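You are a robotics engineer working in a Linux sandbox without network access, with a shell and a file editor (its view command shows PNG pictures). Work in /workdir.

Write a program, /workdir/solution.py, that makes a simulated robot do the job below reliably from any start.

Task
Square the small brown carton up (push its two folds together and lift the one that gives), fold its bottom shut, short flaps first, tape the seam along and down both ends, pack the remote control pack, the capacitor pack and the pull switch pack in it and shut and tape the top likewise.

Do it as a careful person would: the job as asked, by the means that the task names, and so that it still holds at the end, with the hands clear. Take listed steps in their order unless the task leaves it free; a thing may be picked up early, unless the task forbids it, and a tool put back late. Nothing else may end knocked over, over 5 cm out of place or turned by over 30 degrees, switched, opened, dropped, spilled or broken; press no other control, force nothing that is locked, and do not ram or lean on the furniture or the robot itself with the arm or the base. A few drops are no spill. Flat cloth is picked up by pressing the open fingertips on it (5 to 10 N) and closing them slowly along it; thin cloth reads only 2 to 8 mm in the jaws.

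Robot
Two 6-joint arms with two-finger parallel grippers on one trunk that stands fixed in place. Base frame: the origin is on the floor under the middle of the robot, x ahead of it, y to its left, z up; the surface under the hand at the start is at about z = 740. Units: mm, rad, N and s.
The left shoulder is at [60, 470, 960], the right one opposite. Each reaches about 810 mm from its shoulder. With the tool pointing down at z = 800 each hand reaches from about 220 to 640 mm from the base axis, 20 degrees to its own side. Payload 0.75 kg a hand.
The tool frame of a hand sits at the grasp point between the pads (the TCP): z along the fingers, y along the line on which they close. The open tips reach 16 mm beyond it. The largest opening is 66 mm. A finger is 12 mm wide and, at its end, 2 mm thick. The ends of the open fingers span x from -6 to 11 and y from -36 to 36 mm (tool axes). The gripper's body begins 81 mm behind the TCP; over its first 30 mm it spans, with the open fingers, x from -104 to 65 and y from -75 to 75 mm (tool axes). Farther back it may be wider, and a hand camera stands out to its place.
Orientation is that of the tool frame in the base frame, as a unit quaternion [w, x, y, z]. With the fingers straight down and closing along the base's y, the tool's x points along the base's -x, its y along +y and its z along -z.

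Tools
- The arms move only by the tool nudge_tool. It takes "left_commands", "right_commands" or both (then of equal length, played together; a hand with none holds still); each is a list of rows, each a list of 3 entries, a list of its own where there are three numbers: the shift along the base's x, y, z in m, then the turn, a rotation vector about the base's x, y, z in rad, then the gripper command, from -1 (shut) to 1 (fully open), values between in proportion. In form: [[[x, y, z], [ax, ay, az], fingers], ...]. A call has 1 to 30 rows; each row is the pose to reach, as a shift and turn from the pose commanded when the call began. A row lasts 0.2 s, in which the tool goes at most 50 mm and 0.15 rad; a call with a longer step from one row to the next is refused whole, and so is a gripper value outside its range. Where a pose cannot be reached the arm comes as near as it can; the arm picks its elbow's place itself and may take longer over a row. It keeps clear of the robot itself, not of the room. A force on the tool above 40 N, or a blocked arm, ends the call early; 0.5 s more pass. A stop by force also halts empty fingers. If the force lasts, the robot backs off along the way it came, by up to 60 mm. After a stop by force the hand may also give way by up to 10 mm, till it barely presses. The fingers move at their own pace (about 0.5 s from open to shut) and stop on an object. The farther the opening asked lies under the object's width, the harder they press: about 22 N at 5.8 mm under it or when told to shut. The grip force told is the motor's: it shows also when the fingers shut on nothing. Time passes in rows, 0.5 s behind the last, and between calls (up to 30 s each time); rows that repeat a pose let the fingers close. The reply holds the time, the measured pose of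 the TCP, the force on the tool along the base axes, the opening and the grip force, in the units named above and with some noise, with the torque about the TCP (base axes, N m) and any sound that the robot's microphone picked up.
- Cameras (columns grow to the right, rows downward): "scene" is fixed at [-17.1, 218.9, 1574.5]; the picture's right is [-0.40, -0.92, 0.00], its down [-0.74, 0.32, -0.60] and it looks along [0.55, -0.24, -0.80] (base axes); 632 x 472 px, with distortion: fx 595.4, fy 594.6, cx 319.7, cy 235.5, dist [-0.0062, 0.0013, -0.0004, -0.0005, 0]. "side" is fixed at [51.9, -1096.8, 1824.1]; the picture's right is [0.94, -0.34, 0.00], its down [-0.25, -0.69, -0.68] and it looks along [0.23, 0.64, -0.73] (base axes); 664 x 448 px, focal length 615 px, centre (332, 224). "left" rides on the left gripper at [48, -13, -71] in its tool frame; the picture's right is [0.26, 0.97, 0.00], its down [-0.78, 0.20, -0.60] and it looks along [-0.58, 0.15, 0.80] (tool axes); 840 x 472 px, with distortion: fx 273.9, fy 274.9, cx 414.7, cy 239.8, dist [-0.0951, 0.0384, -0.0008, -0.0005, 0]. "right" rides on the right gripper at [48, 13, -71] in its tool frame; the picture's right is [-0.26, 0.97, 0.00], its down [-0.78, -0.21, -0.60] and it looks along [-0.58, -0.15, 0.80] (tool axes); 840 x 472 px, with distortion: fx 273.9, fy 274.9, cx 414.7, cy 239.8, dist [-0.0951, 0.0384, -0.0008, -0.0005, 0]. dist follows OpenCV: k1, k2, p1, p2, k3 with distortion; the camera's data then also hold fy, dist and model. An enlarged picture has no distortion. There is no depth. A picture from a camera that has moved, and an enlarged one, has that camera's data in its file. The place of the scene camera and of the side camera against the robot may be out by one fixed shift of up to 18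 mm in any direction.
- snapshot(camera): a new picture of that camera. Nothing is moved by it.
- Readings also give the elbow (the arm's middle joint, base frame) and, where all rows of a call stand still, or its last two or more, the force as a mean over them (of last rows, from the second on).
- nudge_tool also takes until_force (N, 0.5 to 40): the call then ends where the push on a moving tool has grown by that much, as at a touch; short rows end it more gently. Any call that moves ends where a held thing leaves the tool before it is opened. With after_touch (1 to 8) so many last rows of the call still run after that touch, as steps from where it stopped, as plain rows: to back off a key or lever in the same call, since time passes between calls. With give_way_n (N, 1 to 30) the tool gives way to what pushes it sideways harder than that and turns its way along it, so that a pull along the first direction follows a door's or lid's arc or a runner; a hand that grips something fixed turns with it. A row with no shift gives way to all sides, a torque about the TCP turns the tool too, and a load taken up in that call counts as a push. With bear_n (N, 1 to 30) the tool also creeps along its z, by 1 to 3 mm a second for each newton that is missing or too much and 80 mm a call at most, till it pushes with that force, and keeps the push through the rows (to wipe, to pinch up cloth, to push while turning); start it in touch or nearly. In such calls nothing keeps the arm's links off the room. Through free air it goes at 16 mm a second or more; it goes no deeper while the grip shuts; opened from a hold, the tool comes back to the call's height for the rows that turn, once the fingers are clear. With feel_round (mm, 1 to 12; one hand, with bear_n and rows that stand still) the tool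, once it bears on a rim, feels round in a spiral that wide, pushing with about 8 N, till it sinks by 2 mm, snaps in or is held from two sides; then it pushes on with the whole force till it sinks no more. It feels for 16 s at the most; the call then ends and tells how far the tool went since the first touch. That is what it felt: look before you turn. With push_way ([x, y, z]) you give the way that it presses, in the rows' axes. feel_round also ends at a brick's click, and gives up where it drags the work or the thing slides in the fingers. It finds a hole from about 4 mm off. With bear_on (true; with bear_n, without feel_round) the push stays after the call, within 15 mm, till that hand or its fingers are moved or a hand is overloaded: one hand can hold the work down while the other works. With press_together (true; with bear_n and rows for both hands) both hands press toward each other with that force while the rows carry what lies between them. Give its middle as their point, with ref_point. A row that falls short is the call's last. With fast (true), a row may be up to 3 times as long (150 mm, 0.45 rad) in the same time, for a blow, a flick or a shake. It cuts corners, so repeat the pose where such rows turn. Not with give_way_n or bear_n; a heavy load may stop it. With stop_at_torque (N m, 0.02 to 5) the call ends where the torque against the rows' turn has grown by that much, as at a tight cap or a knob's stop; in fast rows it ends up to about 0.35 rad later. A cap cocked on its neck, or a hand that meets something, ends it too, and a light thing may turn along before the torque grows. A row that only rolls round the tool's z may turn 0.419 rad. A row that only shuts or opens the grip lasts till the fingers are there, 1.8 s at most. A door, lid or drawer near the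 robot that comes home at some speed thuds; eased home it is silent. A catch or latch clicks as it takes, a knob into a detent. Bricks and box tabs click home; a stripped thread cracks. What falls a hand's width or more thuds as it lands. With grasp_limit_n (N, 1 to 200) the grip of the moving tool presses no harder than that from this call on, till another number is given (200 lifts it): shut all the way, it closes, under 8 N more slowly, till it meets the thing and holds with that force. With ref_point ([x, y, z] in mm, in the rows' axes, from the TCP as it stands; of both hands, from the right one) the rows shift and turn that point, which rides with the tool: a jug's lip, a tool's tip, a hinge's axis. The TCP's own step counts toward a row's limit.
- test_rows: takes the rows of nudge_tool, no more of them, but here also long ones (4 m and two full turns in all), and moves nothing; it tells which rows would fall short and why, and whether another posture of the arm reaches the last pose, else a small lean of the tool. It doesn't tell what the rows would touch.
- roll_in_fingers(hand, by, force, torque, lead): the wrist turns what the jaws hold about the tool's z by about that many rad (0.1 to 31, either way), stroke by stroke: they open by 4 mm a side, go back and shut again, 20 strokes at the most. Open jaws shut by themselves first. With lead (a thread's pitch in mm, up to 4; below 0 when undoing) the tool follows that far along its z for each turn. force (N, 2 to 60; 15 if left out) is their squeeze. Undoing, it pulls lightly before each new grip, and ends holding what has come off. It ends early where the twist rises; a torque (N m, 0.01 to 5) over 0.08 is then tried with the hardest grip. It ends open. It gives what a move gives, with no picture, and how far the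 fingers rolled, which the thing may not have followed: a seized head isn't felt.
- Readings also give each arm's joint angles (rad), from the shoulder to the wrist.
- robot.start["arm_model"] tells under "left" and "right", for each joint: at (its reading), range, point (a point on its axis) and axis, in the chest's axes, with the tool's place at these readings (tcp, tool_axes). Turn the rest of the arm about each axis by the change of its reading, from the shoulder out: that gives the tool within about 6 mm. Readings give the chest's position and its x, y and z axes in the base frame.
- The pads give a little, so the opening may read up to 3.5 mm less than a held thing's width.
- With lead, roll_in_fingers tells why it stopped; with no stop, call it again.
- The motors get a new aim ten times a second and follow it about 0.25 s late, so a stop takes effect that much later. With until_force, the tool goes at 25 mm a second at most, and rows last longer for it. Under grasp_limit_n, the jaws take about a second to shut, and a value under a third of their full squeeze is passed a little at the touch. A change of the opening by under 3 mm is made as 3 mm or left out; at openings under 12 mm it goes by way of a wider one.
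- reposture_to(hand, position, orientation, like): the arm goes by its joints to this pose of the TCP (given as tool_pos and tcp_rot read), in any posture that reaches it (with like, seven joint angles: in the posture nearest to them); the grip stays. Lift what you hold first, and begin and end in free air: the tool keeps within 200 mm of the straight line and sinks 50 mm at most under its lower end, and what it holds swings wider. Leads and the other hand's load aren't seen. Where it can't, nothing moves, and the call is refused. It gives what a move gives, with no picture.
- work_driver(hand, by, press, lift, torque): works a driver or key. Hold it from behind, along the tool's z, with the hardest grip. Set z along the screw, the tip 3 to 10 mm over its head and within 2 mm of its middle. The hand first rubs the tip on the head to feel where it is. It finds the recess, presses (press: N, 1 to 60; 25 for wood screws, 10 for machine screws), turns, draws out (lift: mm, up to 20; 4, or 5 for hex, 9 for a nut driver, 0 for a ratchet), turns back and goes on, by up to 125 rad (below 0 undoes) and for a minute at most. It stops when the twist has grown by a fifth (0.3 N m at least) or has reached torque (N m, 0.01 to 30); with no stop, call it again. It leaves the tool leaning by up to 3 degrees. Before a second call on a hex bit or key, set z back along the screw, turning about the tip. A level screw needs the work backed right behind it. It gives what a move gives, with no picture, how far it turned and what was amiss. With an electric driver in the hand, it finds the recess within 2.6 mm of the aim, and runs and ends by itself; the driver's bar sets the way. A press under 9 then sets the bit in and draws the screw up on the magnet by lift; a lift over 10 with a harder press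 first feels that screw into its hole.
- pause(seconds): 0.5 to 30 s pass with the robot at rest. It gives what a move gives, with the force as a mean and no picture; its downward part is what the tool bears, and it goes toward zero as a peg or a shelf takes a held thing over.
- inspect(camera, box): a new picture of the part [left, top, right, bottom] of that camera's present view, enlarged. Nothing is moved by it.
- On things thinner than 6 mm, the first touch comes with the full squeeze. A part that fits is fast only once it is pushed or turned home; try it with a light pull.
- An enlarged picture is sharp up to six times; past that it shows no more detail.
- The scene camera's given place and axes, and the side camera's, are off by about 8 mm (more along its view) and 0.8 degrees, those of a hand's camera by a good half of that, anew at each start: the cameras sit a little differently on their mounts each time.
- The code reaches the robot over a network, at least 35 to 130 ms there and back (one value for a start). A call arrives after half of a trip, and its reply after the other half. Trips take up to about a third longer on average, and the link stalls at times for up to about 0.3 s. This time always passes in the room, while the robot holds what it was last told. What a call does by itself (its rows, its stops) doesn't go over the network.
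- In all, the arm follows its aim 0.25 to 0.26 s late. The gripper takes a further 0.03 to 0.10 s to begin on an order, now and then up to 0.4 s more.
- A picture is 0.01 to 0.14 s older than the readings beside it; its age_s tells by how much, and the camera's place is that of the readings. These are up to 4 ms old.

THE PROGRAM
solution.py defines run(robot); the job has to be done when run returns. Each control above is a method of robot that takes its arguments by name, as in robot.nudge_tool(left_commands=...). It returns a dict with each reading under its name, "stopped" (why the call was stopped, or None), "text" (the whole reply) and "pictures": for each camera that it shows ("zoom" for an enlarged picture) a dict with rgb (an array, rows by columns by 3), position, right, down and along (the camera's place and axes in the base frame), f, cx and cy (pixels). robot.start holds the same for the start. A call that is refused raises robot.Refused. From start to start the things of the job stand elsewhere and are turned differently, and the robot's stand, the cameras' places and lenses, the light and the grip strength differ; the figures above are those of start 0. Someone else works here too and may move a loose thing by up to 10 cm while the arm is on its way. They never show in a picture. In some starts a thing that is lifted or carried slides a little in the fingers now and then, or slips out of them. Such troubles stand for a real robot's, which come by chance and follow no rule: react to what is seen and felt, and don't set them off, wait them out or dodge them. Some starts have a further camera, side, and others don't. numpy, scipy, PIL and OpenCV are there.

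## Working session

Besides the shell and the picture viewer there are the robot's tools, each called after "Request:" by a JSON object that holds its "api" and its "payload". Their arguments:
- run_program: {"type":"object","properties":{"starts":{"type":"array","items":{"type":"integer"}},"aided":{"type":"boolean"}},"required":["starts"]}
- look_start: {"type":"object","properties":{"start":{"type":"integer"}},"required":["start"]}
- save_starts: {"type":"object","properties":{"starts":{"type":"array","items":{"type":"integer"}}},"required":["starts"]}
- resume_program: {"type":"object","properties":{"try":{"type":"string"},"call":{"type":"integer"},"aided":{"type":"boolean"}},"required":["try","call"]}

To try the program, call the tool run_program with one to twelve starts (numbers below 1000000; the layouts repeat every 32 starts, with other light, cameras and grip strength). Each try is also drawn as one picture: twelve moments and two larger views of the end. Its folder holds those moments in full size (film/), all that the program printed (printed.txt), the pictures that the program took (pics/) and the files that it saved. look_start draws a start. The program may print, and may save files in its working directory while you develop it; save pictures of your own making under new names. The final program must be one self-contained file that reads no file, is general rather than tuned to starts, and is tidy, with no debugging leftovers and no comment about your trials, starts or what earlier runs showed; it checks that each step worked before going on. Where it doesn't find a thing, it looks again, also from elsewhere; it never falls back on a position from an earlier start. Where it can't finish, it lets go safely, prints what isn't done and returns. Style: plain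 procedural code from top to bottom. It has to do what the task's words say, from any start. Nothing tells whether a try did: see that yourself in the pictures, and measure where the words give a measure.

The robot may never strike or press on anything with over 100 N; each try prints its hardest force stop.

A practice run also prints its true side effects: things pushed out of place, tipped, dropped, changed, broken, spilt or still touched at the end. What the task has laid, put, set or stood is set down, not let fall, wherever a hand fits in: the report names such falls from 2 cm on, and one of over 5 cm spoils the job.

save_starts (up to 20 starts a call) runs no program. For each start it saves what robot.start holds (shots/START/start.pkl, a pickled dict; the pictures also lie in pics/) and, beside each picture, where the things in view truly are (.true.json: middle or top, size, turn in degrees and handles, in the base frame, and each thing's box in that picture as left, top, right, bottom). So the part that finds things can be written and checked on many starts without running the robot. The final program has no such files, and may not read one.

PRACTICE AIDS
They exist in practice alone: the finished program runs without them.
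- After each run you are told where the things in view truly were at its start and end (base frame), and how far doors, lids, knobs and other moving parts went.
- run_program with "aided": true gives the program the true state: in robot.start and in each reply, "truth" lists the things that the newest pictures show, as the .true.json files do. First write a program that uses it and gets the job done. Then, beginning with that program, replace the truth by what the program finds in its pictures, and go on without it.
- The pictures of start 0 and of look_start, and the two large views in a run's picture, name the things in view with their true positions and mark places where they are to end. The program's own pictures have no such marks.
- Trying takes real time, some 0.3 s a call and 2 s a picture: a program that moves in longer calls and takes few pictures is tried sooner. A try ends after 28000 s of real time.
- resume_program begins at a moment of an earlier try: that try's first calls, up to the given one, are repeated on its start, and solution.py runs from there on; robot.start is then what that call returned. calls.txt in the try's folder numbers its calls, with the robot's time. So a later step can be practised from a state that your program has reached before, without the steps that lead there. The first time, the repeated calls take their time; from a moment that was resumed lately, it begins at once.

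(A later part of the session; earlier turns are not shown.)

```bash
cd /workdir; cat src/p2_vision.py
```

```text
# ---------------------------------------------------------------- pictures
# A colour is a weighting of log R, G and B that is greater on a thing than round it.

LIGHT, BROWN = V(1, 1, 1) / 3, V(2, -1, -1)
CORNERS = grid((-1, 1), (-1, 1), (-1, 1))
HAND_PARTS = [(V(-12, 0, -90), V(32, 80, 18)), (V(-8, 0, -150), V(36, 38, 50)), (V(-80, 0, -120), V(40, 26, 32)),
              (V(38, 0, -78), V(24, 24, 14))]


def project(view, points):
    fx, fy, cx, cy, k1, k2, p1, p2 = view['lens']
    x, y, z = np.moveaxis((points - view['position']) @ view['axes'], -1, 0)
    x, y = x / np.maximum(z, 1), y / np.maximum(z, 1)
    r2 = np.minimum(x * x + y * y, 4.5)
    bend = 1 + k1 * r2 + k2 * r2 * r2
    return np.stack([cx + fx * (x * bend + 2 * p1 * x * y + p2 * (r2 + 2 * x * x)),
                     cy + fy * (y * bend + p1 * (r2 + 2 * y * y) + 2 * p2 * x * y)], -1)


def sample(image, pixels):
    """The image's values at these pixels; nan outside it."""
    flat = pixels.reshape(-1, 2).astype(np.float32)
    rows = np.vstack([flat, np.zeros((512 - len(flat) % 512, 2), np.float32)]).reshape(-1, 512, 2)
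    values = cv2.remap(image, rows, None, cv2.INTER_LINEAR, borderValue=np.nan)
    return values.ravel()[:len(flat)].reshape(pixels.shape[:-1])


def camera_pose(h, read, offset, mount):
    p, R = tool(h, read + offset)
    return p + R @ mount[0], R @ mount[1]


def finger_points(sign, opening):
    """Points, in tool axes, that span the blade and the root of a finger."""
    blade = [(x, sign * (opening / 2 + y), 17 - d) for d in np.linspace(0, 70, 8)
             for x in (-2 - .36 * d, 8.5 + .2 * d) for y in (.1 * d - 1, 3.5 + .42 * d)]
    root = grid(np.linspace(-30, 22, 5), sign * (opening / 2 + np.linspace(7, 36, 4)), np.linspace(-75, -36, 5))
    return [np.array(blade), root]


def robot_mask(view):
    """Where the arms, and what they hold, hide the room in a picture."""
    mask = np.zeros(view['rgb'].shape[:2], np.uint8)
    for h, arm in ARM.items():
        parts = finger_points(1, arm['opening']) + finger_points(-1, arm['opening']) + arm['holds']
        links = []
        if h != view['name']:
            parts = parts + [middle + CORNERS * half for middle, half in HAND_PARTS]
            shoulder, _, elbow, wrist = forward(h, arm['read'] + arm['offset'])[3][:4]
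            links = [np.vstack([a + (b - a) * u + CORNERS * 42 for u in np.linspace(0, 1, 6)])
                     for a, b in ((shoulder, elbow), (elbow, wrist))]
        for points in [arm['p'] + part @ arm['R'].T for part in parts] + links:
            points = points[(points - view['position']) @ view['axes'][:, 2] > 8]
            if len(points) > 2:
                cv2.fillConvexPoly(mask, cv2.convexHull(project(view, points).clip(-4000, 4000).astype(np.int32)), 1)
    return cv2.dilate(mask, np.ones((7, 7), np.uint8)) > 0


def view_of(name, picture):
    """A picture with its camera where, as far as is known, it truly is."""
    axes = np.column_stack([picture[k] for k in ('right', 'down', 'along')])
    view = dict(name=name, rgb=picture['rgb'], position=V(*picture['position']), axes=axes, features={},
                lens=(picture['f'], picture.get('fy', picture['f']), picture['cx'], picture['cy'],
                      *picture.get('dist', (0, 0, 0, 0))[:4]))
    if name in HANDS:
        arm = ARM[name]
        if 'told_mount' not in arm:
            arm['mount'] = arm['told_mount'] = (view['position'] - arm['p']) @ arm['R'], arm['R'].T @ axes
        R = axes @ arm['told_mount'][1].T
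        view['read'] = inverse_near(name, view['position'] - R @ arm['told_mount'][0], R, arm['read'])
        view['position'], view['axes'] = camera_pose(name, view['read'], arm['offset'], arm['mount'])
    view['hidden'] = robot_mask(view)
    return view


def snapshot(name):
    return view_of(name, call('snapshot', camera=name)['pictures'][name])


def feature(view, colour, blur=1.0):
    """How much of a colour each pixel has; nan where the robot hides it."""
    key = (*colour, blur)
    if key not in view['features']:
        image = np.log(view['rgb'] + np.float32(12)) @ np.float32(colour)
        view['features'][key] = np.where(view['hidden'], np.float32('nan'), cv2.GaussianBlur(image, (0, 0), blur))
    return view['features'][key]


# ---------------------------------------------------------------- fitting shapes to edges
# A shape is a set of blocks: (middles, axes, half sizes). Its outline in a view is a set of short
# pieces: (block, [start, end, a point toward the inside] in its axes, whether the room lies behind).

EDGE_SIDES = np.array([np.insert(side, k, 0) for k in range(3) for side in grid((-1, 1), (-1, 1))])
EDGE_WAYS = 1 - np.abs(EDGE_SIDES)


def moved(shape, R, about, to):
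    middles, axes, halves = shape
    return to + (middles - about) @ R.T, R @ axes, halves


def piece_points(shape, pieces):
    block, local = pieces[:2]
    return shape[0][block, None] + local @ shape[1][block].transpose(0, 2, 1)


def outline(view, shape, length=22):
    middles, axes, halves = shape
    eyes = np.einsum('nij,ni->nj', axes, view['position'] - middles)
    on_rim = np.sum(EDGE_SIDES * eyes[:, None] > halves[:, None], 2) == 1
    block, edge = np.nonzero(on_rim & (halves @ EDGE_WAYS.T > 4))
    way, middle = EDGE_WAYS[edge], EDGE_SIDES[edge] * halves[block]
    inward = np.cross(way, eyes[block] - middle)
    inward *= (-np.sign(np.sum(inward * middle, 1)) / norm(inward, axis=1))[:, None]
    half = np.sum(way * halves[block], 1) - 2
    count = np.maximum(1, np.round(2 * half / length)).astype(int)
    k = np.repeat(np.arange(len(count)), count)
    cuts = (np.arange(len(k)) - (np.cumsum(count) - count)[k])[:, None] + (0, 1, .5)
    local = middle[k, None] + ((2 * cuts / count[k, None] - 1) * half[k, None])[..., None] * way[k, None]
    local[:, 2] += inward[k]
    block = block[k]
    start, end, inside = piece_points(shape, (block, local)).transpose(1, 0, 2)
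    rays = start + end - inside - view['position']
    distance = norm(rays, axis=1)
    steps = np.einsum('nij,mi->mnj', axes, rays / distance[:, None]) + 1e-9
    t0, t1 = (-halves - eyes) / steps, (halves - eyes) / steps
    enter, leave = np.minimum(t0, t1).max(2), np.maximum(t0, t1).min(2)
    behind = np.where((enter < leave) & (leave > 0), enter, np.inf).min(1) - distance
    seen = behind > 4.5
    return block[seen], local[seen], np.isinf(behind[seen])


def piece_pixels(view, shape, pieces):
    """Both ends of each piece in the picture, and its normal toward the inside."""
    start, end, inside = project(view, piece_points(shape, pieces)).transpose(1, 0, 2)
    normal = (end - start)[:, ::-1] * (1, -1)
    normal *= np.sign(np.sum(normal * (inside - (start + end) / 2), 1))[:, None]
    return start, end, normal / (norm(normal, axis=1)[:, None] + 1e-9)


def edge_profiles(view, shape, pieces, colour, reach, loose):
    """How strong a step lies at each half pixel across each piece.

    Against the room that is a step into the colour; one in brightness alone counts by the share `loose`.
    """
    start, end, normal = piece_pixels(view, shape, pieces)
    across = np.arange(-reach - 1.5, reach + 1.6, .5)
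    along = start[:, None] + (end - start)[:, None] * np.linspace(0, 1, 8)[:, None]
    pixels = along[:, None] + (across[:, None] * normal[:, None])[:, :, None]
    tone, light = (sample(feature(view, c), pixels).mean(2) for c in (colour, LIGHT))
    tone, light = tone[:, 6:] - tone[:, :-6], light[:, 6:] - light[:, :-6]
    tone = np.maximum(tone + np.minimum(tone, loose * np.abs(light)).clip(0), loose * np.abs(light) - .03)
    strength = np.where(pieces[2][:, None], tone, np.maximum(light, -.6 * light))
    strength[norm(end - start, axis=1) < 4] = np.nan
    return across[3:-3], strength, (start + end) / 2, normal


def find_edges(view, shape, pieces, colour, reach, loose):
    """The picture's edges within `reach` pixels of the pieces, and how many pieces were in sight."""
    across, strength, middle, normal = edge_profiles(view, shape, pieces, colour, reach + 1, loose)
    in_sight = np.isfinite(strength[:, len(across) // 2])
    before, here, after = strength[:, :-2], strength[:, 1:-1], strength[:, 2:]
    peaks = np.where((here >= before) & (here > after) & (here > .08), here, 0)
    rank = np.tanh(peaks / .3) * np.exp(-.5 * (across[1:-1] / reach) ** 2)
    found = np.flatnonzero(in_sight & (rank.max(1) > 0))
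    at = found, rank[found].argmax(1)
    offset = across[1:-1][at[1]] + .25 * (after[at] - before[at]) / (2 * here[at] - before[at] - after[at])
    return dict(view=view, pieces=tuple(part[found] for part in pieces), normal=normal[found], in_sight=in_sight.sum(),
                pixel=middle[found] + offset[:, None] * normal[found], weight=np.tanh(here[at] / .25))


def misses(edges, shape):
    middles = piece_points(shape, edges['pieces'])[:, :2].mean(1)
    return np.sum((project(edges['view'], middles) - edges['pixel']) * edges['normal'], 1)


def solve(all_edges, model, start, prior, spread, tolerance):
    """The parameters for which model(parameters, view) lies on the edges found; stray ones count little."""
    def residuals(x):
        parts = [(x - prior) / spread]
        for edges in all_edges:
            miss = misses(edges, model(x, edges['view'])) / tolerance
            parts.append(edges['weight'] * miss / (1 + miss * miss) ** .4)
        return np.concatenate(parts)
    return least_squares(residuals, start, x_scale=spread, ftol=1e-3, max_nfev=15).x


def refine(views, model, prior, spread, colour, reaches, pieces=outline, loose=0):
    """Fits a model to ever nearer edges. Gives its parameters and the share of its outline that is met."""
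    x = prior
    for reach in reaches:
        shapes = [(view, model(x, view)) for view in views]
        all_edges = [find_edges(view, shape, pieces(view, shape), colour, reach, loose) for view, shape in shapes]
        x = solve(all_edges, model, x, prior, spread, reach / 2.5)
    met = sum(np.sum(np.abs(misses(edges, model(x, edges['view']))) < 2.5) for edges in all_edges)
    return x, met / (sum(edges['in_sight'] for edges in all_edges) + 4), all_edges


def search(views, shape, about, colour, span, swing_by, step=8):
    """The shift (x, y) and turn on the table that lay a shape's outline best on its colour's borders."""
    shifts = grid(*[np.arange(-(span // step), span // step + 1) * step] * 2, [0])
    size = norm((shape[0] - about)[:, :2], axis=1).max() + shape[2].max()
    turns = np.linspace(-swing_by, swing_by, 1 + 2 * int(np.ceil(np.radians(swing_by) * size / step / 1.5)))
    scores = np.zeros((len(turns), len(shifts)))
    for view in views:
        blur = step * view['lens'][0] / norm(about - view['position']) / 2.5
        image = feature(view, colour, round(max(1, blur)))
        for row, by in zip(scores, turns):
            turned = moved(shape, rz(by), about, about)
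            pieces = outline(view, turned, 30)
            start, end, inside = piece_points(turned, pieces)[pieces[2]].transpose(1, 0, 2)
            middle = (start + end) / 2
            inner, outer = (sample(image, project(view, middle + (inside - middle) * d + shifts[:, None]))
                            for d in (.8 * step, -.8 * step))
            row += np.nansum(np.tanh((inner - outer) / .12), 1)
    best = np.unravel_index(scores.argmax(), scores.shape)
    return V(*shifts[best[1]][:2], turns[best[0]])


# ---------------------------------------------------------------- the carton
# Its axes: u along the long walls, v across, w along the tube. `square` is the angle at its folds.
# Flaps go round from a long one, at the +w end first; 0 is in line with the wall, 90 is shut.

LONG, WIDE, BOARD = 220.0, 150.0, 3.5
LONG_FLAPS, SHORT_FLAPS = [4, 6], [5, 7]    # in a state's `fit`: x, y, yaw, square and the four flaps


def carton_blocks(square, flaps):
    u, v = X, heading(square)
    middles, axes, halves = [], [], []
    for i, (along, across) in enumerate(((u, v), (-v, u), (-u, -v), (v, -u))):
        length, apart, hinge, flap = (LONG, WIDE, 50.5, 76.8) if i % 2 == 0 else (WIDE, LONG, 47.5, 75)
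        out = V(-along[1], along[0], 0)
        wall = across * apart / 2 + out * BOARD / 2
        middles.append(wall)
        axes.append([along, out, Z])
        halves.append((length / 2, BOARD / 2, hinge))
        for end, angle in ((1, flaps[i]), (-1, flaps[i + 4])):
            way = Z * end * cosd(angle) - out * sind(angle)
            middles.append(wall + Z * end * hinge + way * flap / 2)
            axes.append([along, Z * end * sind(angle) + out * cosd(angle), way])
            halves.append((length / 2 - 2, BOARD / 2, flap / 2))
    return np.array(middles), np.array(axes).transpose(0, 2, 1), np.array(halves)


def carton_at(x, y, yaw, square=90, flaps=(0, 0, 0, 0), standing=False, other_end=0):
    """A state of the carton. yaw is that of its long walls, counted toward the left.

    It lies on a long wall with `flaps` toward the robot, or stands with them on top.
    """
    height = (52.3 if other_end else 126) if standing else BOARD + WIDE / 2 * sind(square)
    middle, along = V(x, y, TABLE + height), heading(yaw)
    axes = rz(yaw + 180) @ turn(X, 0 if standing else 90)
    return dict(fit=V(x, y, yaw, square, *flaps), kind=(standing, other_end), middle=middle, yaw=yaw, along=along,
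                across=np.cross(Z, along), square=square, flaps=V(*flaps),
                shape=moved(carton_blocks(square, [*flaps] + [other_end] * 4), axes, O, middle))


def carton_like(carton, fit):
    return carton_at(*fit[:4], fit[4:], *carton['kind'])


def support(views, carton, reach, hinge=None):
    """By how many pieces the carton's outline is more met than missed; those that show on a hinge are left out."""
    total = 0
    for view in views:
        pieces = outline(view, carton['shape'])
        _, strength, pixels, _ = edge_profiles(view, carton['shape'], pieces, BROWN, reach, .5)
        if hinge is not None:
            strength = strength[norm(pixels[:, None] - project(view, hinge), axis=2).min(1) > 7]
        total += np.nansum(np.tanh(strength.max(1).clip(0) / .2) - .55)
    return total


def best_flap(views, carton, flap, angles, likely):
    """The carton with one flap at the angle that the views bear out best; in doubt, the likely one."""
    middle, axes, half = (part[3 * flap - 11] for part in carton['shape'])
    hinge = middle + grid(np.linspace(-half[0], half[0], 60), [0], [-half[2]]) @ axes.T
    return max((altered(carton, flap, angle) for angle in angles),
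               key=lambda other: support(views, other, 2.5, hinge) - min(abs(other['fit'][flap] - likely) / 10, 3))


def altered(carton, where, value):
    fit = carton['fit'].copy()
    fit[where] = value
    return carton_like(carton, fit)


def fit_carton(views, guesses):
    """The state of the carton, sought round guesses at it, and the share of its outline that the views bear out."""
    def refined(carton, reaches):
        fit, met, _ = refine(views, lambda x, view: carton_like(carton, x)['shape'], carton['fit'],
                             V(8, 8, 4, 4, 5, 5, 5, 5), BROWN, reaches, loose=.4)
        return carton_like(carton, fit), met
    options = []
    for guess in guesses:
        may_shear = guess['square'] > 10 and guess['kind'][1] == 0 and guess['flaps'][0] < 70
        for shear, span in ((0, 16), (0, 120), (-12, 120), (12, 120))[:4 if may_shear else 2]:
            carton = altered(guess, 3, guess['square'] + shear)
            place = carton['fit'][:3] + search(views, carton['shape'], carton['middle'], BROWN, span, 8 + span / 8)
            options.append(altered(carton, slice(3), place))
    options = sorted(options, key=lambda carton: -support(views, carton, 5))[:3]
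    carton = max((refined(carton, (8, 4))[0] for carton in options), key=lambda carton: support(views, carton, 2))
    guessed = np.array([guess['fit'] for guess in guesses if guess['kind'] == carton['kind']])
    for flap in LONG_FLAPS + SHORT_FLAPS:
        if np.ptp(guessed[:, flap]) > 0 and (flap in LONG_FLAPS or carton['fit'][LONG_FLAPS].min() < 30):
            angles = np.arange(guessed[:, flap].min() - 10, min(guessed[:, flap].max() + 11, 91), 5)
            carton = best_flap(views, carton, flap, angles, guessed[0, flap])
    return refined(carton, (4, 3))


# ---------------------------------------------------------------- the packs, the tape gun and the table
# The gun's axes: along its handle to the nose, to the side that the roll is on, along the roll's axle.

GUN = 'tape gun'
PACKS = {'remote control pack': V(125, 50, 30), 'capacitor pack': V(75, 52, 38), 'pull switch pack': V(85, 46, 34)}
COLOURS = {'remote control pack': V(-.6, .5, .1), 'capacitor pack': V(.1, .4, -.5), 'pull switch pack': V(.6, -.75, .15),
           GUN: V(.6, -.35, -.25)}
PACK_TONE = .1       # by which a pack's colour stands out at the least
GUN_MIDDLE = 29.0    # over the table, when it lies


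def blocks(*parts):
    """A shape from (middle, turn about z, half sizes) of each block."""
    middles, turns, halves = zip(*parts)
    return np.array(middles, float), np.array([rz(by) for by in turns]), np.array(halves, float)


GUN_HANDLE = ((-88, -16.5, 0), 0, (65, 10, 15))
GUN_SHAPE = blocks(GUN_HANDLE, *[((35, 9, 0), by, (53.3, 14.3, 24)) for by in range(0, 180, 30)])
GUN_BULK = blocks(GUN_HANDLE, ((35, 9, 0), 0, (54, 54, 29)), ((112, -34, 0), 0, (42, 29, 29)))


def size_of(name, place):
    return PACKS[name][[0, 2, 1]] if place[3] else PACKS[name]


def thing_at(name, place, gun=GUN_SHAPE):
    """The shape of a pack or of the gun that lies on the table at (x, y, yaw, whether on its side)."""
    if name == GUN:
        return moved(gun, rz(place[2]), O, V(*place[:2], TABLE + GUN_MIDDLE))
    half = size_of(name, place) / 2
    return blocks((V(*place[:2], TABLE + half[2]), place[2], half))


def coloured_spot(views, name, middle, span):
    """The spot within `span` (x, y) of a point that has most of a pack's colour, and by how much it stands out."""
    axes = [np.arange(-half, half + 1, 4) for half in span]
    points = middle + grid(*axes, [0])
    tones = np.ma.masked_invalid([sample(feature(view, COLOURS[name]), project(view, points)) for view in views])
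    tones = np.ma.median(tones - np.median(np.r_[0, tones.compressed()]), 0).filled(0)
    tones = cv2.GaussianBlur(tones.reshape(len(axes[0]), -1), (0, 0), 3.5, borderType=cv2.BORDER_CONSTANT)
    return points[tones.argmax()], tones.max()


def fit_thing(name, views, guess, span, swing_by, sides=(0,)):
    """Where a thing lies, sought that far round a guess; None if the views do not show it."""
    def fit(side):
        x = V(*guess[:3])
        for step, far, by in ((10 if name == GUN else 6, span, swing_by), (4, 14, 14)):
            x += search(views, thing_at(name, (*x, side)), V(*x[:2], TABLE), COLOURS[name], far, by, step)
        x, met, _ = refine(views, lambda x, view: thing_at(name, (*x, side)), x, V(5, 5, 5), COLOURS[name], (5, 3),
                           lambda view, shape: outline(view, shape, 22 if name == GUN else 14))
        return met - .15 * side, (*x, side)
    if name != GUN:
        spot, strength = coloured_spot(views, name, V(*guess[:2], TABLE + PACKS[name][2]), (span + 70, span + 70))
        if strength < PACK_TONE:
            return None
        guess, span = (*spot[:2], guess[2]), PACKS[name][0] / 2
    met, place = max(fit(side) for side in sides)
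    return V(*place) if met > (.5 if name == GUN else .3) else None


def shows_pack(view, carton, name):
    """Whether the pack's colour shows inside the open carton, which stands across before the robot."""
    return coloured_spot([view], name, carton['middle'] - Z * 12, (64, 100))[1] > PACK_TONE


def taped_points(views, carton, points):
    """At which of these points of the shut carton's middle line a view shows the tape."""
    across = points[:, None] + V(-6, 6, -54, 54)[:, None] * carton['across']
    tones = np.array([sample(feature(view, BROWN), project(view, across)) for view in views])
    return np.any(tones[..., :2].min(2) - np.fmin(tones[..., 2], tones[..., 3]) > .25, 0)


def table_edge(views):
    """The x at which the table begins, before the robot."""
    xs = np.arange(120, 330, 3)
    points = grid(xs, (-150, 0, 150), [TABLE])
    light = np.array([sample(feature(view, LIGHT), project(view, points)).reshape(len(xs), -1) for view in views])
    return xs[1 + np.nansum(np.tanh(light[:, 2:] - light[:, :-2]), 0).argmax(0)].max()


# ---------------------------------------------------------------- calibration
# The cameras sit loosely and the joints read falsely by some degrees. The open fingers show where a
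# hand camera sits; the flat carton, seen from several sides, shows the joints' offsets.

OFFSET_SPREAD = np.radians([.8, .4, .5, 2, 1, 2])


def finger_outline(view, shape):
    """The straight outer, inner and end edges of the open fingers, as pieces in tool axes."""
    outer, inner = np.linspace(3, 35, 6)[:, None], np.linspace(4, 50, 7)[:, None]
    edges = ((V(8, 36.2, 16) + outer * V(.204, .42, -1), -X), (V(-1.6, 33, 16) + inner * V(-.36, .098, -1), Y),
             (np.array([(6.5, 33, 16.2), (0, 33, 16.2)]), Y - Z))
    local = np.array([np.array([a, b, (a + b) / 2 + inward]) * (1, sign, 1)
                      for sign in (-1, 1) for points, inward in edges for a, b in zip(points, points[1:])])
    return np.zeros(len(local), int), local, np.ones(len(local), bool)


def shaken(shape, x, view):
    """A shape as it shows when the camera is off by a shift x[:3] and a turn x[3:6]."""
    return moved(shape, rotvec(np.radians(x[3:6])), view['position'], view['position'] + x[:3])


def fit_mount(h, views):
    """Finds where a hand's camera sits, from the dark fingers before the brightest of its pictures."""
    position, axes = ARM[h]['told_mount']
    rgb = np.max([view['rgb'] for view in views], 0).clip(70)
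    view = dict(views[0], rgb=rgb, position=position, axes=axes, hidden=False, features={})
    hand = O[None], np.eye(3)[None], None
    start, end, inside = finger_outline(view, hand)[1].transpose(1, 0, 2)
    shifts, middle = grid(*[np.arange(-15, 15.1, 1.5)] * 3), (start + end) / 2
    inner, outer = (sample(feature(view, LIGHT, 2), project(view, middle + (inside - middle) * d + shifts[:, None]))
                    for d in (1.5, -1.5))
    prior = np.r_[shifts[np.nansum(np.tanh((outer - inner) / .5), 1).argmax()], O]
    x, met, _ = refine([view], lambda x, view: shaken(hand, x, view), prior, V(5, 5, 5, .2, .2, .2), -LIGHT,
                       (6, 3, 1.5), finger_outline)
    if met < .6:
        raise RuntimeError('the %s camera does not show its fingers' % h)
    middles, turned, _ = shaken(hand, x, view)
    ARM[h]['mount'] = (position - middles[0]) @ turned[0], turned[0].T @ axes


def flat_carton(x):
    return carton_at(*x[:3], 2)['shape']


def sight_flat_carton(view, guess, rough):
    """The flat carton's edges in a view whose camera may be well off (rough) or a little; None if unclear."""
    if rough:
        guess = guess + search([view], flat_carton(guess), V(*guess[:2], TABLE), BROWN, 64, 12)
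    shape = flat_carton(guess)
    spread, reaches = (V(15, 15, 10, 2.5, 2.5, 2.5), (12, 8, 4, 2)) if rough else (V(2, 2, 2, .3, .3, .3), (3, 2))
    _, met, edges = refine([view], lambda x, view: shaken(shape, x, view), np.zeros(6), spread, BROWN, reaches)
    view['features'].clear()
    return edges[0] if met > .5 and len(edges[0]['pixel']) > 18 else None


def fit_offsets(sightings, guess):
    """Sets both arms' joint offsets so that all sightings agree; gives the carton's place."""
    def model(x, view):
        h = view['name']
        position, axes = camera_pose(h, view['read'], x[3:].reshape(2, 6)[HANDS.index(h)], ARM[h]['mount'])
        return moved(flat, view['axes'] @ axes.T @ rz(x[2]), (position - V(*x[:2], 0)) @ rz(x[2]), view['position'])
    flat = flat_carton(O)
    x = prior = np.r_[guess, np.zeros(12)]
    for tolerance in (30, 3):
        x = solve(sightings, model, x, prior, np.r_[50, 50, 10, OFFSET_SPREAD, OFFSET_SPREAD], tolerance)
    for h, offset in zip(HANDS, x[3:].reshape(2, 6)):
        set_aim(h, ARM[h]['aim'] + offset - ARM[h]['offset'], offset=offset)
        ARM[h]['p'], ARM[h]['R'] = tool(h, ARM[h]['read'] + offset)
    return x[:3]


def place_views(views):
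    for view in views:
        h = view['name']
        view['position'], view['axes'] = camera_pose(h, view['read'], ARM[h]['offset'], ARM[h]['mount'])


def calibrate_from(views, guess):
    """Calibrates on these views of the flat carton; gives its place, or None if they do not agree."""
    for h in HANDS:
        fit_mount(h, [view for view in views if view['name'] == h])
    for rough in (True, True, False, False):
        place_views(views)
        sightings = [edges for view in views if (edges := sight_flat_carton(view, guess, rough))]
        if min(sum(edges['view']['name'] == h for edges in sightings) for h in HANDS) < (3 if rough else 5):
            return None
        guess = fit_offsets(sightings, guess)
    place_views(views)
    return guess
```

```bash
cd /workdir; cat src/p3_steps.py
```

```text
# ---------------------------------------------------------------- looking

# Where a camera goes to see the flat carton: x, y toward its own side, z, its picture's up, wrist flipped.
CALIBRATION_POSES = [(362, 227, 1062, 158, False), (238, 22, 1117, 177, False), (279, -38, 1111, 12, False),
                     (490, 187, 1107, -39, False), (350, 210, 960, 100, False), (426, 190, 1023, 71, True),
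                     (297, 50, 1057, 8, True), (330, 300, 1110, 90, False)]
BENCH = V(380, 20, TABLE)


def aim_camera(h, eye, target, up, above=18):
    """The tool pose that puts the hand's camera at `eye` with the target above its axis, clear of the fingers."""
    position, axes = ARM[h]['mount']
    R = frame(target - eye, -up) @ turn(X, -above) @ axes.T
    return eye - R @ position, R


def look_from(h, eye, target, up, flipped=False):
    """A list of the view from there; it is empty if the arm does not get there."""
    try:
        swing(h, *drawn_in(h, *aim_camera(h, eye, target, up)), grip=1, flipped=flipped)
    except STATE['troubles']:
        return []
    return [snapshot(h)]


def park(h):
    swing(h, *aim_camera(h, V(330, SIDE[h] * 360, 1110), BENCH, Z), grip=1)


def survey():
    """Calibrates on the flat carton and finds it, the gun, the packs and the table's edge; False if it can't."""
    for h in HANDS:
        park(h)
    views = []
    for h in HANDS:
        for x, y, z, up, flipped in CALIBRATION_POSES:
            views += look_from(h, V(x, SIDE[h] * y, z), BENCH, heading(-SIDE[h] * up), flipped)
        park(h)
    place = V(*BENCH[:2], 90)
    place = calibrate_from(views, place + search(views[:2] + views[-2:], flat_carton(place), BENCH, BROWN, 200, 45, 14))
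    if place is None:
        return False
    STATE.update(carton=carton_at(*place, 2), guesses=[], edge=table_edge(views[::3]), things={})
    for name in (GUN, *PACKS):
        guess, span, swing_by = ((400, 350, 0, 0), 200, 60) if name == GUN else ((550, -150, 90, 0), 280, 90)
        near = [view for view in views if (view['name'] == 'left') == (name == GUN)]
        STATE['things'][name] = fit_thing(name, near, guess, span, swing_by)
        if STATE['things'][name] is None:
            find_thing(name, guess, span)
    return True


def find_thing(name, guess, span):
    """Looks for a pack or the gun on the table, from one place after another."""
    target, views = V(*guess[:2], TABLE + 20), []
    near, far = HANDS if name == GUN else HANDS[::-1]
    for h, back, aside, up in ((near, 110, 40, -X), (near, 60, 120, Z), (near, 170, 100, -X), (near, -60, 120, Z),
                               (far, 60, 120, Z), (far, -60, 200, Z)):
        eye = V(np.clip(target[0] - back, 290, 520), SIDE[h] * max(SIDE[h] * target[1] + aside, 120), 1100)
        views += look_from(h, eye, target, up)
        if len(views) > 1:
            place = fit_thing(name, views[-2:], guess, span, *((180,) if name == GUN else (90, (0, 1))))
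            if place is not None:
                STATE['things'][name] = place
                return place
    raise RuntimeError('the %s is not to be seen' % name)


def expect(*cartons):
    """Notes states that the carton may be in after what is about to be done, the likeliest first."""
    STATE['guesses'] = [*cartons, *STATE['guesses'], STATE['carton']][:4]


def see_carton(hands=HANDS):
    """The carton's state; it is looked at anew if it has been touched since the last look."""
    if not STATE['guesses']:
        return STATE['carton']
    views, target = [], STATE['guesses'][0]['middle']
    for eye in (V(330, 300, 1120), V(430, 270, 1130), V(290, 380, 1060), V(360, 200, 1150)):
        views = views[-2:] + [view for h in hands for view in look_from(h, eye * (1, SIDE[h], 1), target, Z)]
        if views:
            carton, met = fit_carton(views, STATE['guesses'])
            if met > .6:
                STATE.update(carton=carton, guesses=[])
                return carton
    raise RuntimeError('the carton is not to be made out')


# ---------------------------------------------------------------- choosing places

def hand_points(p, R, grip=1, push=None):
    opening = 33 * (grip + 1)
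    body = [middle + grid(*[np.linspace(-1, 1, 6)] * 3) * half for middle, half in HAND_PARTS]
    return p + np.vstack(finger_points(1, opening) + finger_points(-1, opening) + body) @ R.T


def clearance(points, shapes):
    middles, axes, halves = (np.concatenate(part) for part in zip(*shapes))
    outside = np.abs(np.einsum('pnj,njk->pnk', points[:, None] - middles, axes)) - halves
    return (norm(outside.clip(0), axis=2) + outside.max(2).clip(None, 0)).min(initial=100)


def obstacles(but=None):
    return [thing_at(name, place, GUN_BULK) for name, place in STATE['things'].items() if name != but]


def turning_place():
    """Where the carton, flat or being turned over, and the hands on it keep clear of all else."""
    poses = fold_tips(carton_at(0, OPENING_SHIFT, 90, 2), 2, 0, 0)
    for tipped, roll, out, up in ((0, 0, 0, 20), (0, 90, 30, 25), (-45, 45, 30, 25), (-90, 0, 30, 25)):
        poses += clamp(carton_at(0, 0, 90), tipped, roll, out, up, gap=20)
    footprint = grid(np.linspace(-127, 127 + OPENING_DRIFT, 9), np.linspace(-185, 185, 13) + OPENING_SHIFT, [TABLE + 5])
    points = np.vstack([hand_points(*pose) for pose in poses] + [footprint])
    points = points[points[:, 2] < TABLE + 80]

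    def merit(place):
        return -sum(max(0, 16 - clearance(points + place, [other])) ** 2 for other in others) - norm(place - 350 * X)
    others = obstacles()
    return max(grid(np.arange(max(305, STATE['edge'] + 75), 386, 5), np.arange(-130, 41, 10), [0]), key=merit)[:2]


def taping_place():
    """Where the carton, its seam slanting from the left arm to the right, leaves room to take the gun."""
    hand = np.vstack([hand_points(*gun_grasp(STATE['things'][GUN], up)) for up in (0, 40, 80)])

    def merit(place):
        return min(clearance(hand, [carton_at(*place, standing=True, other_end=0)['shape']]), 18) + place[1] / 4
    return max((V(max(322 + y / 2, STATE['edge'] + 95), y, 38 + y / 8) for y in range(-15, 26, 5)), key=merit)


def is_at(carton, place, within=15, turned=6):
    return norm(carton['fit'][:2] - place[:2]) < within and abs(carton['yaw'] - place[2]) < turned


def approach(poses, flipped=False):
    """Brings both hands, one after the other, to their poses in free air."""
    for h, (p, R, grip, *_) in zip(HANDS, poses):
        try:
            swing(h, *drawn_in(h, p, R), grip, flipped)
        except STATE['robot'].Refused:
            swing(h, *drawn_in(h, p + V(0, SIDE[h] * 70, 70), R), grip, flipped)
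            go(h, drawn_in(h, p, R))


def withdraw(up, outward=0):
    both([(*drawn_in(h, ARM[h]['aim_p'] + V(0, SIDE[h] * outward, up), ARM[h]['aim_R']), None, O) for h in HANDS])


# ---------------------------------------------------------------- squaring up

FRONT_CORNER = V(-1.6, 0, 16.2)    # of the shut fingers' end, when the tool leans
OPENING_SHIFT = 80                 # how far to the right the carton's middle goes as it is opened
OPENING_DRIFT = 20                 # and how far from the robot


def slide_flat(carton, place):
    """Slides the flat carton to (x, y, yaw) under two fingertips."""
    def tips(x, up, push):
        out = [heading(x[2]) * SIDE[h] for h in HANDS]
        return [(V(*x[:2], TABLE + 10 + up) + d * 120 - lean(-d, 10) @ TIP, lean(-d, 10), -1, push) for d in out]
    start = carton['fit'][:3]
    pull = np.r_[place[:2] - start[:2], 0] / max(norm(place[:2] - start[:2]) / 3.5, 5)
    approach(tips(start, 80, O))
    both(tips(start, 12, O), step=20)
    settle(*HANDS)
    expect(carton_at(*place, 2))
    both(tips(start, 0, O), tips(start, 0, -Z * 9), step=5, dwell=1)
    both(*[tips(start + (place - start) * u, 0, pull - Z * 9) for u in np.linspace(0, 1, 6)], step=10, dwell=1)
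    both(tips(place, 0, -Z * 5), tips(place, 5, O), tips(place, 60, O), step=12)


def fold_tips(carton, square, tipped, squeeze, lift=0):
    """Fingertips at the carton's two folds, once it is opened to `square` and tipped up about its right foot."""
    def travel(angle):
        return WIDE * (1 - cosd(angle) - np.interp(angle, (32, 85), (.152, 0))) * (angle > 32)
    u, wall = -carton['along'], square - tipped
    foot = V(*carton['fit'][:2], TABLE) + u * (LONG - WIDE * cosd(carton['square'])) / 2
    foot = foot + u * (travel(wall) - travel(carton['square']))
    low_fold = foot + LONG * (Z * sind(tipped) - u * cosd(tipped))
    high_fold = foot + WIDE * (u * cosd(wall) + Z * sind(wall))
    diagonal, skin = unit(high_fold - low_fold), u * BOARD * sind(wall)
    by = np.interp(square, (48, 85, 135), (21, 51, 56))
    left = low_fold - skin + Z * (lift + 9.6 * sind(by) + np.interp(square, (20, 45), (-1.5, 3)))
    left_push = squeeze * diagonal * (1, 1, tipped > 0) - Z * np.interp(square, (6, 32), (7, 0)) * (lift == 0)
    right = high_fold + skin + Z * (lift - min(square / 4, 10 + tipped / 5, 14))
    RL, RR = lean(u, by), lean(-u, np.interp(square, (10, 60, 85, 110, 140), (11, 4, 4, 12, 30)))
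    return [(left - RL @ FRONT_CORNER, RL, -1, left_push), (right - RR @ FRONT_CORNER, RR, -1, -squeeze * diagonal)]


def open_carton(carton, attempt):
    """Pushes the folds together, lifts the one that gives and bends the walls past square, so that they stay."""
    def apart(poses, left, right):
        return [(p + carton['along'] * by, *rest) for (p, *rest), by in zip(poses, (left, -right))]

    def fold_gap(key):
        return norm(np.subtract(*[ARM[h][key + 'p'] + ARM[h][key + 'R'] @ FRONT_CORNER for h in HANDS]))
    start = carton['square']
    approach(apart(fold_tips(carton, start, 0, 0, 70), 10, 12))
    both(apart(fold_tips(carton, start, 0, 0, 10), 7, 10), step=20)
    settle(*HANDS)
    opened = carton['fit'][:2] - carton['along'][:2] * OPENING_SHIFT
    expect(carton_at(*opened, carton['yaw'], 84), carton_at(*opened, carton['yaw'], 50), altered(carton, 3, 18))
    both(apart(fold_tips(carton, start, 0, 0), 7, 10), step=4, dwell=1)
    carton = carton_at(*(carton['middle'] + carton['along'] * 7)[:2], carton['yaw'], start)
    squeezes = (2, 6, 12, 20, 32, 45, 58, 72, 85), np.array((22, 22, 21, 17, 14, 11, 9, 8, 7))
    first = np.interp(start, *squeezes) * (1 + .15 * attempt)
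    go('right', apart(fold_tips(carton, start, 0, 4), 0, -4)[1], step=5)
    both(*[fold_tips(carton, start, 0, first * share) for share in (.3, .6, .85, 1)], step=4, dwell=1)
    for angles in ((6, 12, 20, 32), (45, 58), (72, 85)):
        way = [fold_tips(carton, a, 0, min(first, np.interp(a, *squeezes) + 3 * attempt * (a < 25)))
               for a in angles if a > start]
        if way:
            both(*way, step=7, dwell=1)
            if start < 30 and angles[0] < 60 and abs(fold_gap('') - fold_gap('aim_')) > 16:
                raise RuntimeError('the fold did not give')
    both(*[fold_tips(carton, 85 + tipped, tipped, 6) for tipped in (0, 10, 20, 30, 40, 51)], step=12)
    wait(10)
    both(*[fold_tips(carton, 95 + .8 * tipped, tipped, tipped / 10) for tipped in (50, 40, 30, 20, 10, 0)], step=12)
    both(apart(fold_tips(carton, 95, 0, 0, 10), 40, 45), apart(fold_tips(carton, 95, 0, 0, 120), 60, 70), step=20)


# ---------------------------------------------------------------- turning and moving the carton

def clamp(carton, tipped, roll, out, up, squeeze=0, gap=0, lift=0):
    """Both hands on the short walls, with the carton's near end tipped up by that much from lying.

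    The fingertips are `out` and `up` from the walls' middles, as the carton lies.
    """
    away, along, upward = (rz(carton['yaw'] - 90) @ ry(tipped)).T
    height = 78 * cosd(tipped) + (127 if tipped > 0 else -54) * sind(tipped) + lift
    back = rz(carton['yaw'] - 90) @ ry(roll) @ Z
    poses = []
    for h in HANDS:
        inward = -SIDE[h] * along
        R = turn(np.cross(Z, inward), 6) @ frame(inward, np.cross(back, inward))
        tip = V(*carton['fit'][:2], TABLE + height) - inward * (113.3 + gap) + away * out + upward * up
        poses.append((tip - R @ TIP, R, .2, inward * squeeze))
    return poses


def quarter_turn(carton, start, end, roll, out, up, result):
    """Rolls the carton, held by its short walls, over one edge."""
    def hands(tipped, *more):
        return clamp(carton, tipped, roll + tipped - start, out, up, *more)
    approach(hands(start, 0, 30, 120), flipped=True)
    both(hands(start, 0, 20), spin=.14)
    settle(*HANDS)
    expect(result)
    both(hands(start), hands(start, 8), step=6, dwell=1)
    both(hands(start, 8, 0, 12), step=6)
    both(*[hands(tipped, 8, 0, 12) for tipped in np.linspace(start, end, 9)], step=15, spin=.1)
    both(hands(end, 8), hands(end), hands(end, 0, 20, 5), step=6)
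    both(hands(end, 0, 50, 130))


def shove(carton, place):
    """Moves the standing carton to (x, y, yaw) between the open fingers, at two of its corners."""
    def cage(x, up, gap):
        t, poses = heading(x[2]), []
        for h in HANDS:
            out = SIDE[h] * unit(t + np.cross(Z, t))
            corner = V(*x[:2], carton['middle'][2] + 19 + up) + SIDE[h] * (t * 113.3 + np.cross(Z, t) * 78.3)
            poses.append((corner - out * (27 - gap) - lean(-out, 20) @ TIP, lean(-out, 20), 1, O))
        return poses
    start = carton['fit'][:3]
    end = place + V(0, 0, np.clip(place[2] - start[2], -5, 5))
    approach(cage(start, 85, 15))
    settle(*HANDS)
    expect(altered(carton, slice(3), place))
    both(cage(start, 0, 15), *[cage(start + (end - start) * u, 0, 0) for u in np.linspace(0, 1, 7)], step=12, dwell=1)
    both(cage(place, 0, 15), cage(place, 85, 15), step=20)


def drag(carton, place):
    """Moves the standing carton to (x, y, yaw) by its two short flaps."""
    def pinch(x, up, grip):
        t, poses = heading(x[2]), []
        for h in HANDS:
            out, angle = SIDE[h] * t, carton['flaps'][2 + SIDE[h]]
            by, aside = (32, 20) if h == 'left' else (10, 0)
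            R = turn(t, -by) @ frame(out * sind(angle - 3) - Z * cosd(angle - 3), t)
            hinge = V(*x[:2], carton['middle'][2] + 47.5) + out * 111.7 + np.cross(Z, t) * aside
            poses.append((hinge + 42 * (Z * cosd(angle) - out * sind(angle)) + Z * up, R, grip))
        return poses
    start = carton['fit'][:3]
    approach(pinch(start, 100, .3))
    both(pinch(start, 55, .3))
    settle(*HANDS)
    expect(altered(carton, slice(3), place))
    both(pinch(start, 0, .3), step=15)
    both(pinch(start, 0, -1), dwell=1, grasp_limit_n=200)
    both(*[pinch(start + (place - start) * u, 1, -1) for u in np.linspace(0, 1, 7)], step=10, spin=.06, dwell=1)
    both(pinch(place, 1, .3), dwell=1)
    both(pinch(place, 55, .3))
    withdraw(55)


# ---------------------------------------------------------------- flaps

def flap_point(carton, h, long, angle, radius, off):
    """A point `off` outside a flap on that hand's side, `radius` from its hinge, and the flap's outward normal."""
    out = SIDE[h] * carton['across' if long else 'along']
    hinge = carton['middle'] + (out * 76.6 + Z * 50.5 if long else out * 110 + Z * 47.5)
    normal = Z * sind(angle) + out * cosd(angle)
    return hinge + radius * (Z * cosd(angle) - out * sind(angle)) + off * normal, normal


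def fold_short_flaps(carton, attempt):
    """Folds both short flaps well past shut and holds them, so that they spring back no farther than shut."""
    def tips(angle, radius, off, push):
        poses = []
        for h in HANDS:
            point, normal = flap_point(carton, h, False, max(angle, carton['flaps'][2 + SIDE[h]] - 4), radius, 3 + off)
            R = lean(-SIDE[h] * carton['along'], 15, -90)
            point, R = point - R[:, 0] * 12, turn(np.cross(R[:, 0], Z), -7) @ R
            poses.append((point - R @ TIP, R, -1, -push * normal))
        return poses

    def radius(angle):
        return np.interp(max(angle, carton['fit'][SHORT_FLAPS].max()), (10, 30, 60, 100), (58, 55, 48, 42))
    before = tips(-20, radius(0), 22, 0)
    approach([(p + Z * 70, *rest) for p, *rest in before])
    both(before)
    settle(*HANDS)
    expect(altered(carton, SHORT_FLAPS, 84))
    both(*[tips(a, radius(a), 0, push) for a, push in ((0, 0), (5, 2), (10, 4), (20, 4), (30, 4), (45, 4))], step=3.5)
    both(*[tips(a, radius(a), 0, 4) for a in (60, 80, 100, 120, 135, 146)], step=7)
    wait(14 + 8 * attempt)
    both(*[tips(a, 42, 0, 0) for a in np.linspace(146, 60, 5)], tips(60, 45, 30, 0), step=15)
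    withdraw(85)


def spread_long_flaps(carton):
    """Bends both long flaps out and down, so that a hand gets into the carton."""
    def tips(angle, radius=52, off=0, push=0):
        poses = []
        for h in HANDS:
            point, normal = flap_point(carton, h, True, min(angle, carton['flaps'][1 + SIDE[h]]), radius, -4 - off)
            R = lean(-SIDE[h] * carton['along'], 35)
            poses.append((point - R @ TIP, R, -1, push * normal))
        return poses
    before = tips(20, off=14)
    approach([(p + Z * 75, *rest) for p, *rest in before])
    settle(*HANDS)
    expect(altered(carton, LONG_FLAPS, -77))
    both(before, step=15)
    both(*[tips(-a, push=min(7, a / 8)) for a in range(0, 121, 15)], step=8)
    wait(6)
    both(*[tips(-a, off=off) for a, off in ((100, 0), (80, 5), (60, 10), (40, 20))], step=15)
    withdraw(70, 40)


def holding_pose(carton, up=0, press=0, back=0, opening=66, roll=0):
    """The right hand with a fingertip on each long flap, near the far end."""
    d = rz(52) @ carton['along']
    R = turn(d, roll) @ lean(d, 40, 180)
    tip = carton['middle'] + carton['along'] * 80 - carton['across'] * 21 + Z * (55.5 + up)
    return tip - R @ V(0, opening / 2, 16), R, opening / 33 - 1, -Z * press - carton['along'] * back


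def fold_long_flaps(carton):
    """Folds both long flaps shut; the right hand takes both over and stays, holding them down."""
    def tips(angle, off=0, push=0):
        poses = []
        for h in HANDS:
            now = max(angle, carton['flaps'][1 + SIDE[h]])
            more, face = np.interp(now, (-45, 0), (14, 0)), max(now, -35)
            point, normal = flap_point(carton, h, True, face, 55, off + 4 - SIDE[h])
            point += flap_point(carton, h, True, now, 76, 3)[0] - flap_point(carton, h, True, face, 76, 3)[0]
            R = (lean(rz(-135) @ carton['along'], 42 + more) if h == 'left' else
                 lean(rz(52) @ carton['along'], 40 + more, 180))
            poses.append((point + carton['along'] * 80 - R @ TIP, R, -1, -push * normal))
        return poses
    start = carton['fit'][LONG_FLAPS].min()
    before = tips(start, 25)
    approach([(p + Z * 70, *rest) for p, *rest in before])
    both(before)
    settle(*HANDS)
    expect(altered(carton, slice(4, 8), 90), altered(carton, LONG_FLAPS, 45))
    schedule = (-65, 3), (-50, 4), (-35, 4), (-20, 5), (0, 5), (5, 6), (15, 9), (30, 9), (45, 8), (60, 8), (75, 9), (90, 11)
    both(tips(start), *[tips(a, 0, push) for a, push in schedule if a > start], step=5.5)
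    go('right', *[holding_pose(carton, 2, 9, 0, opening, 12) for opening in np.linspace(0, 66, 12)])
    go('right', holding_pose(carton, 0, 20), spin=.05, dwell=1)
    away = ARM['left']['aim_p'] + carton['across'] * 60 + carton['along'] * 30 + Z * 110
    go('left', tips(90, 10)[0], (away,), step=20)
```

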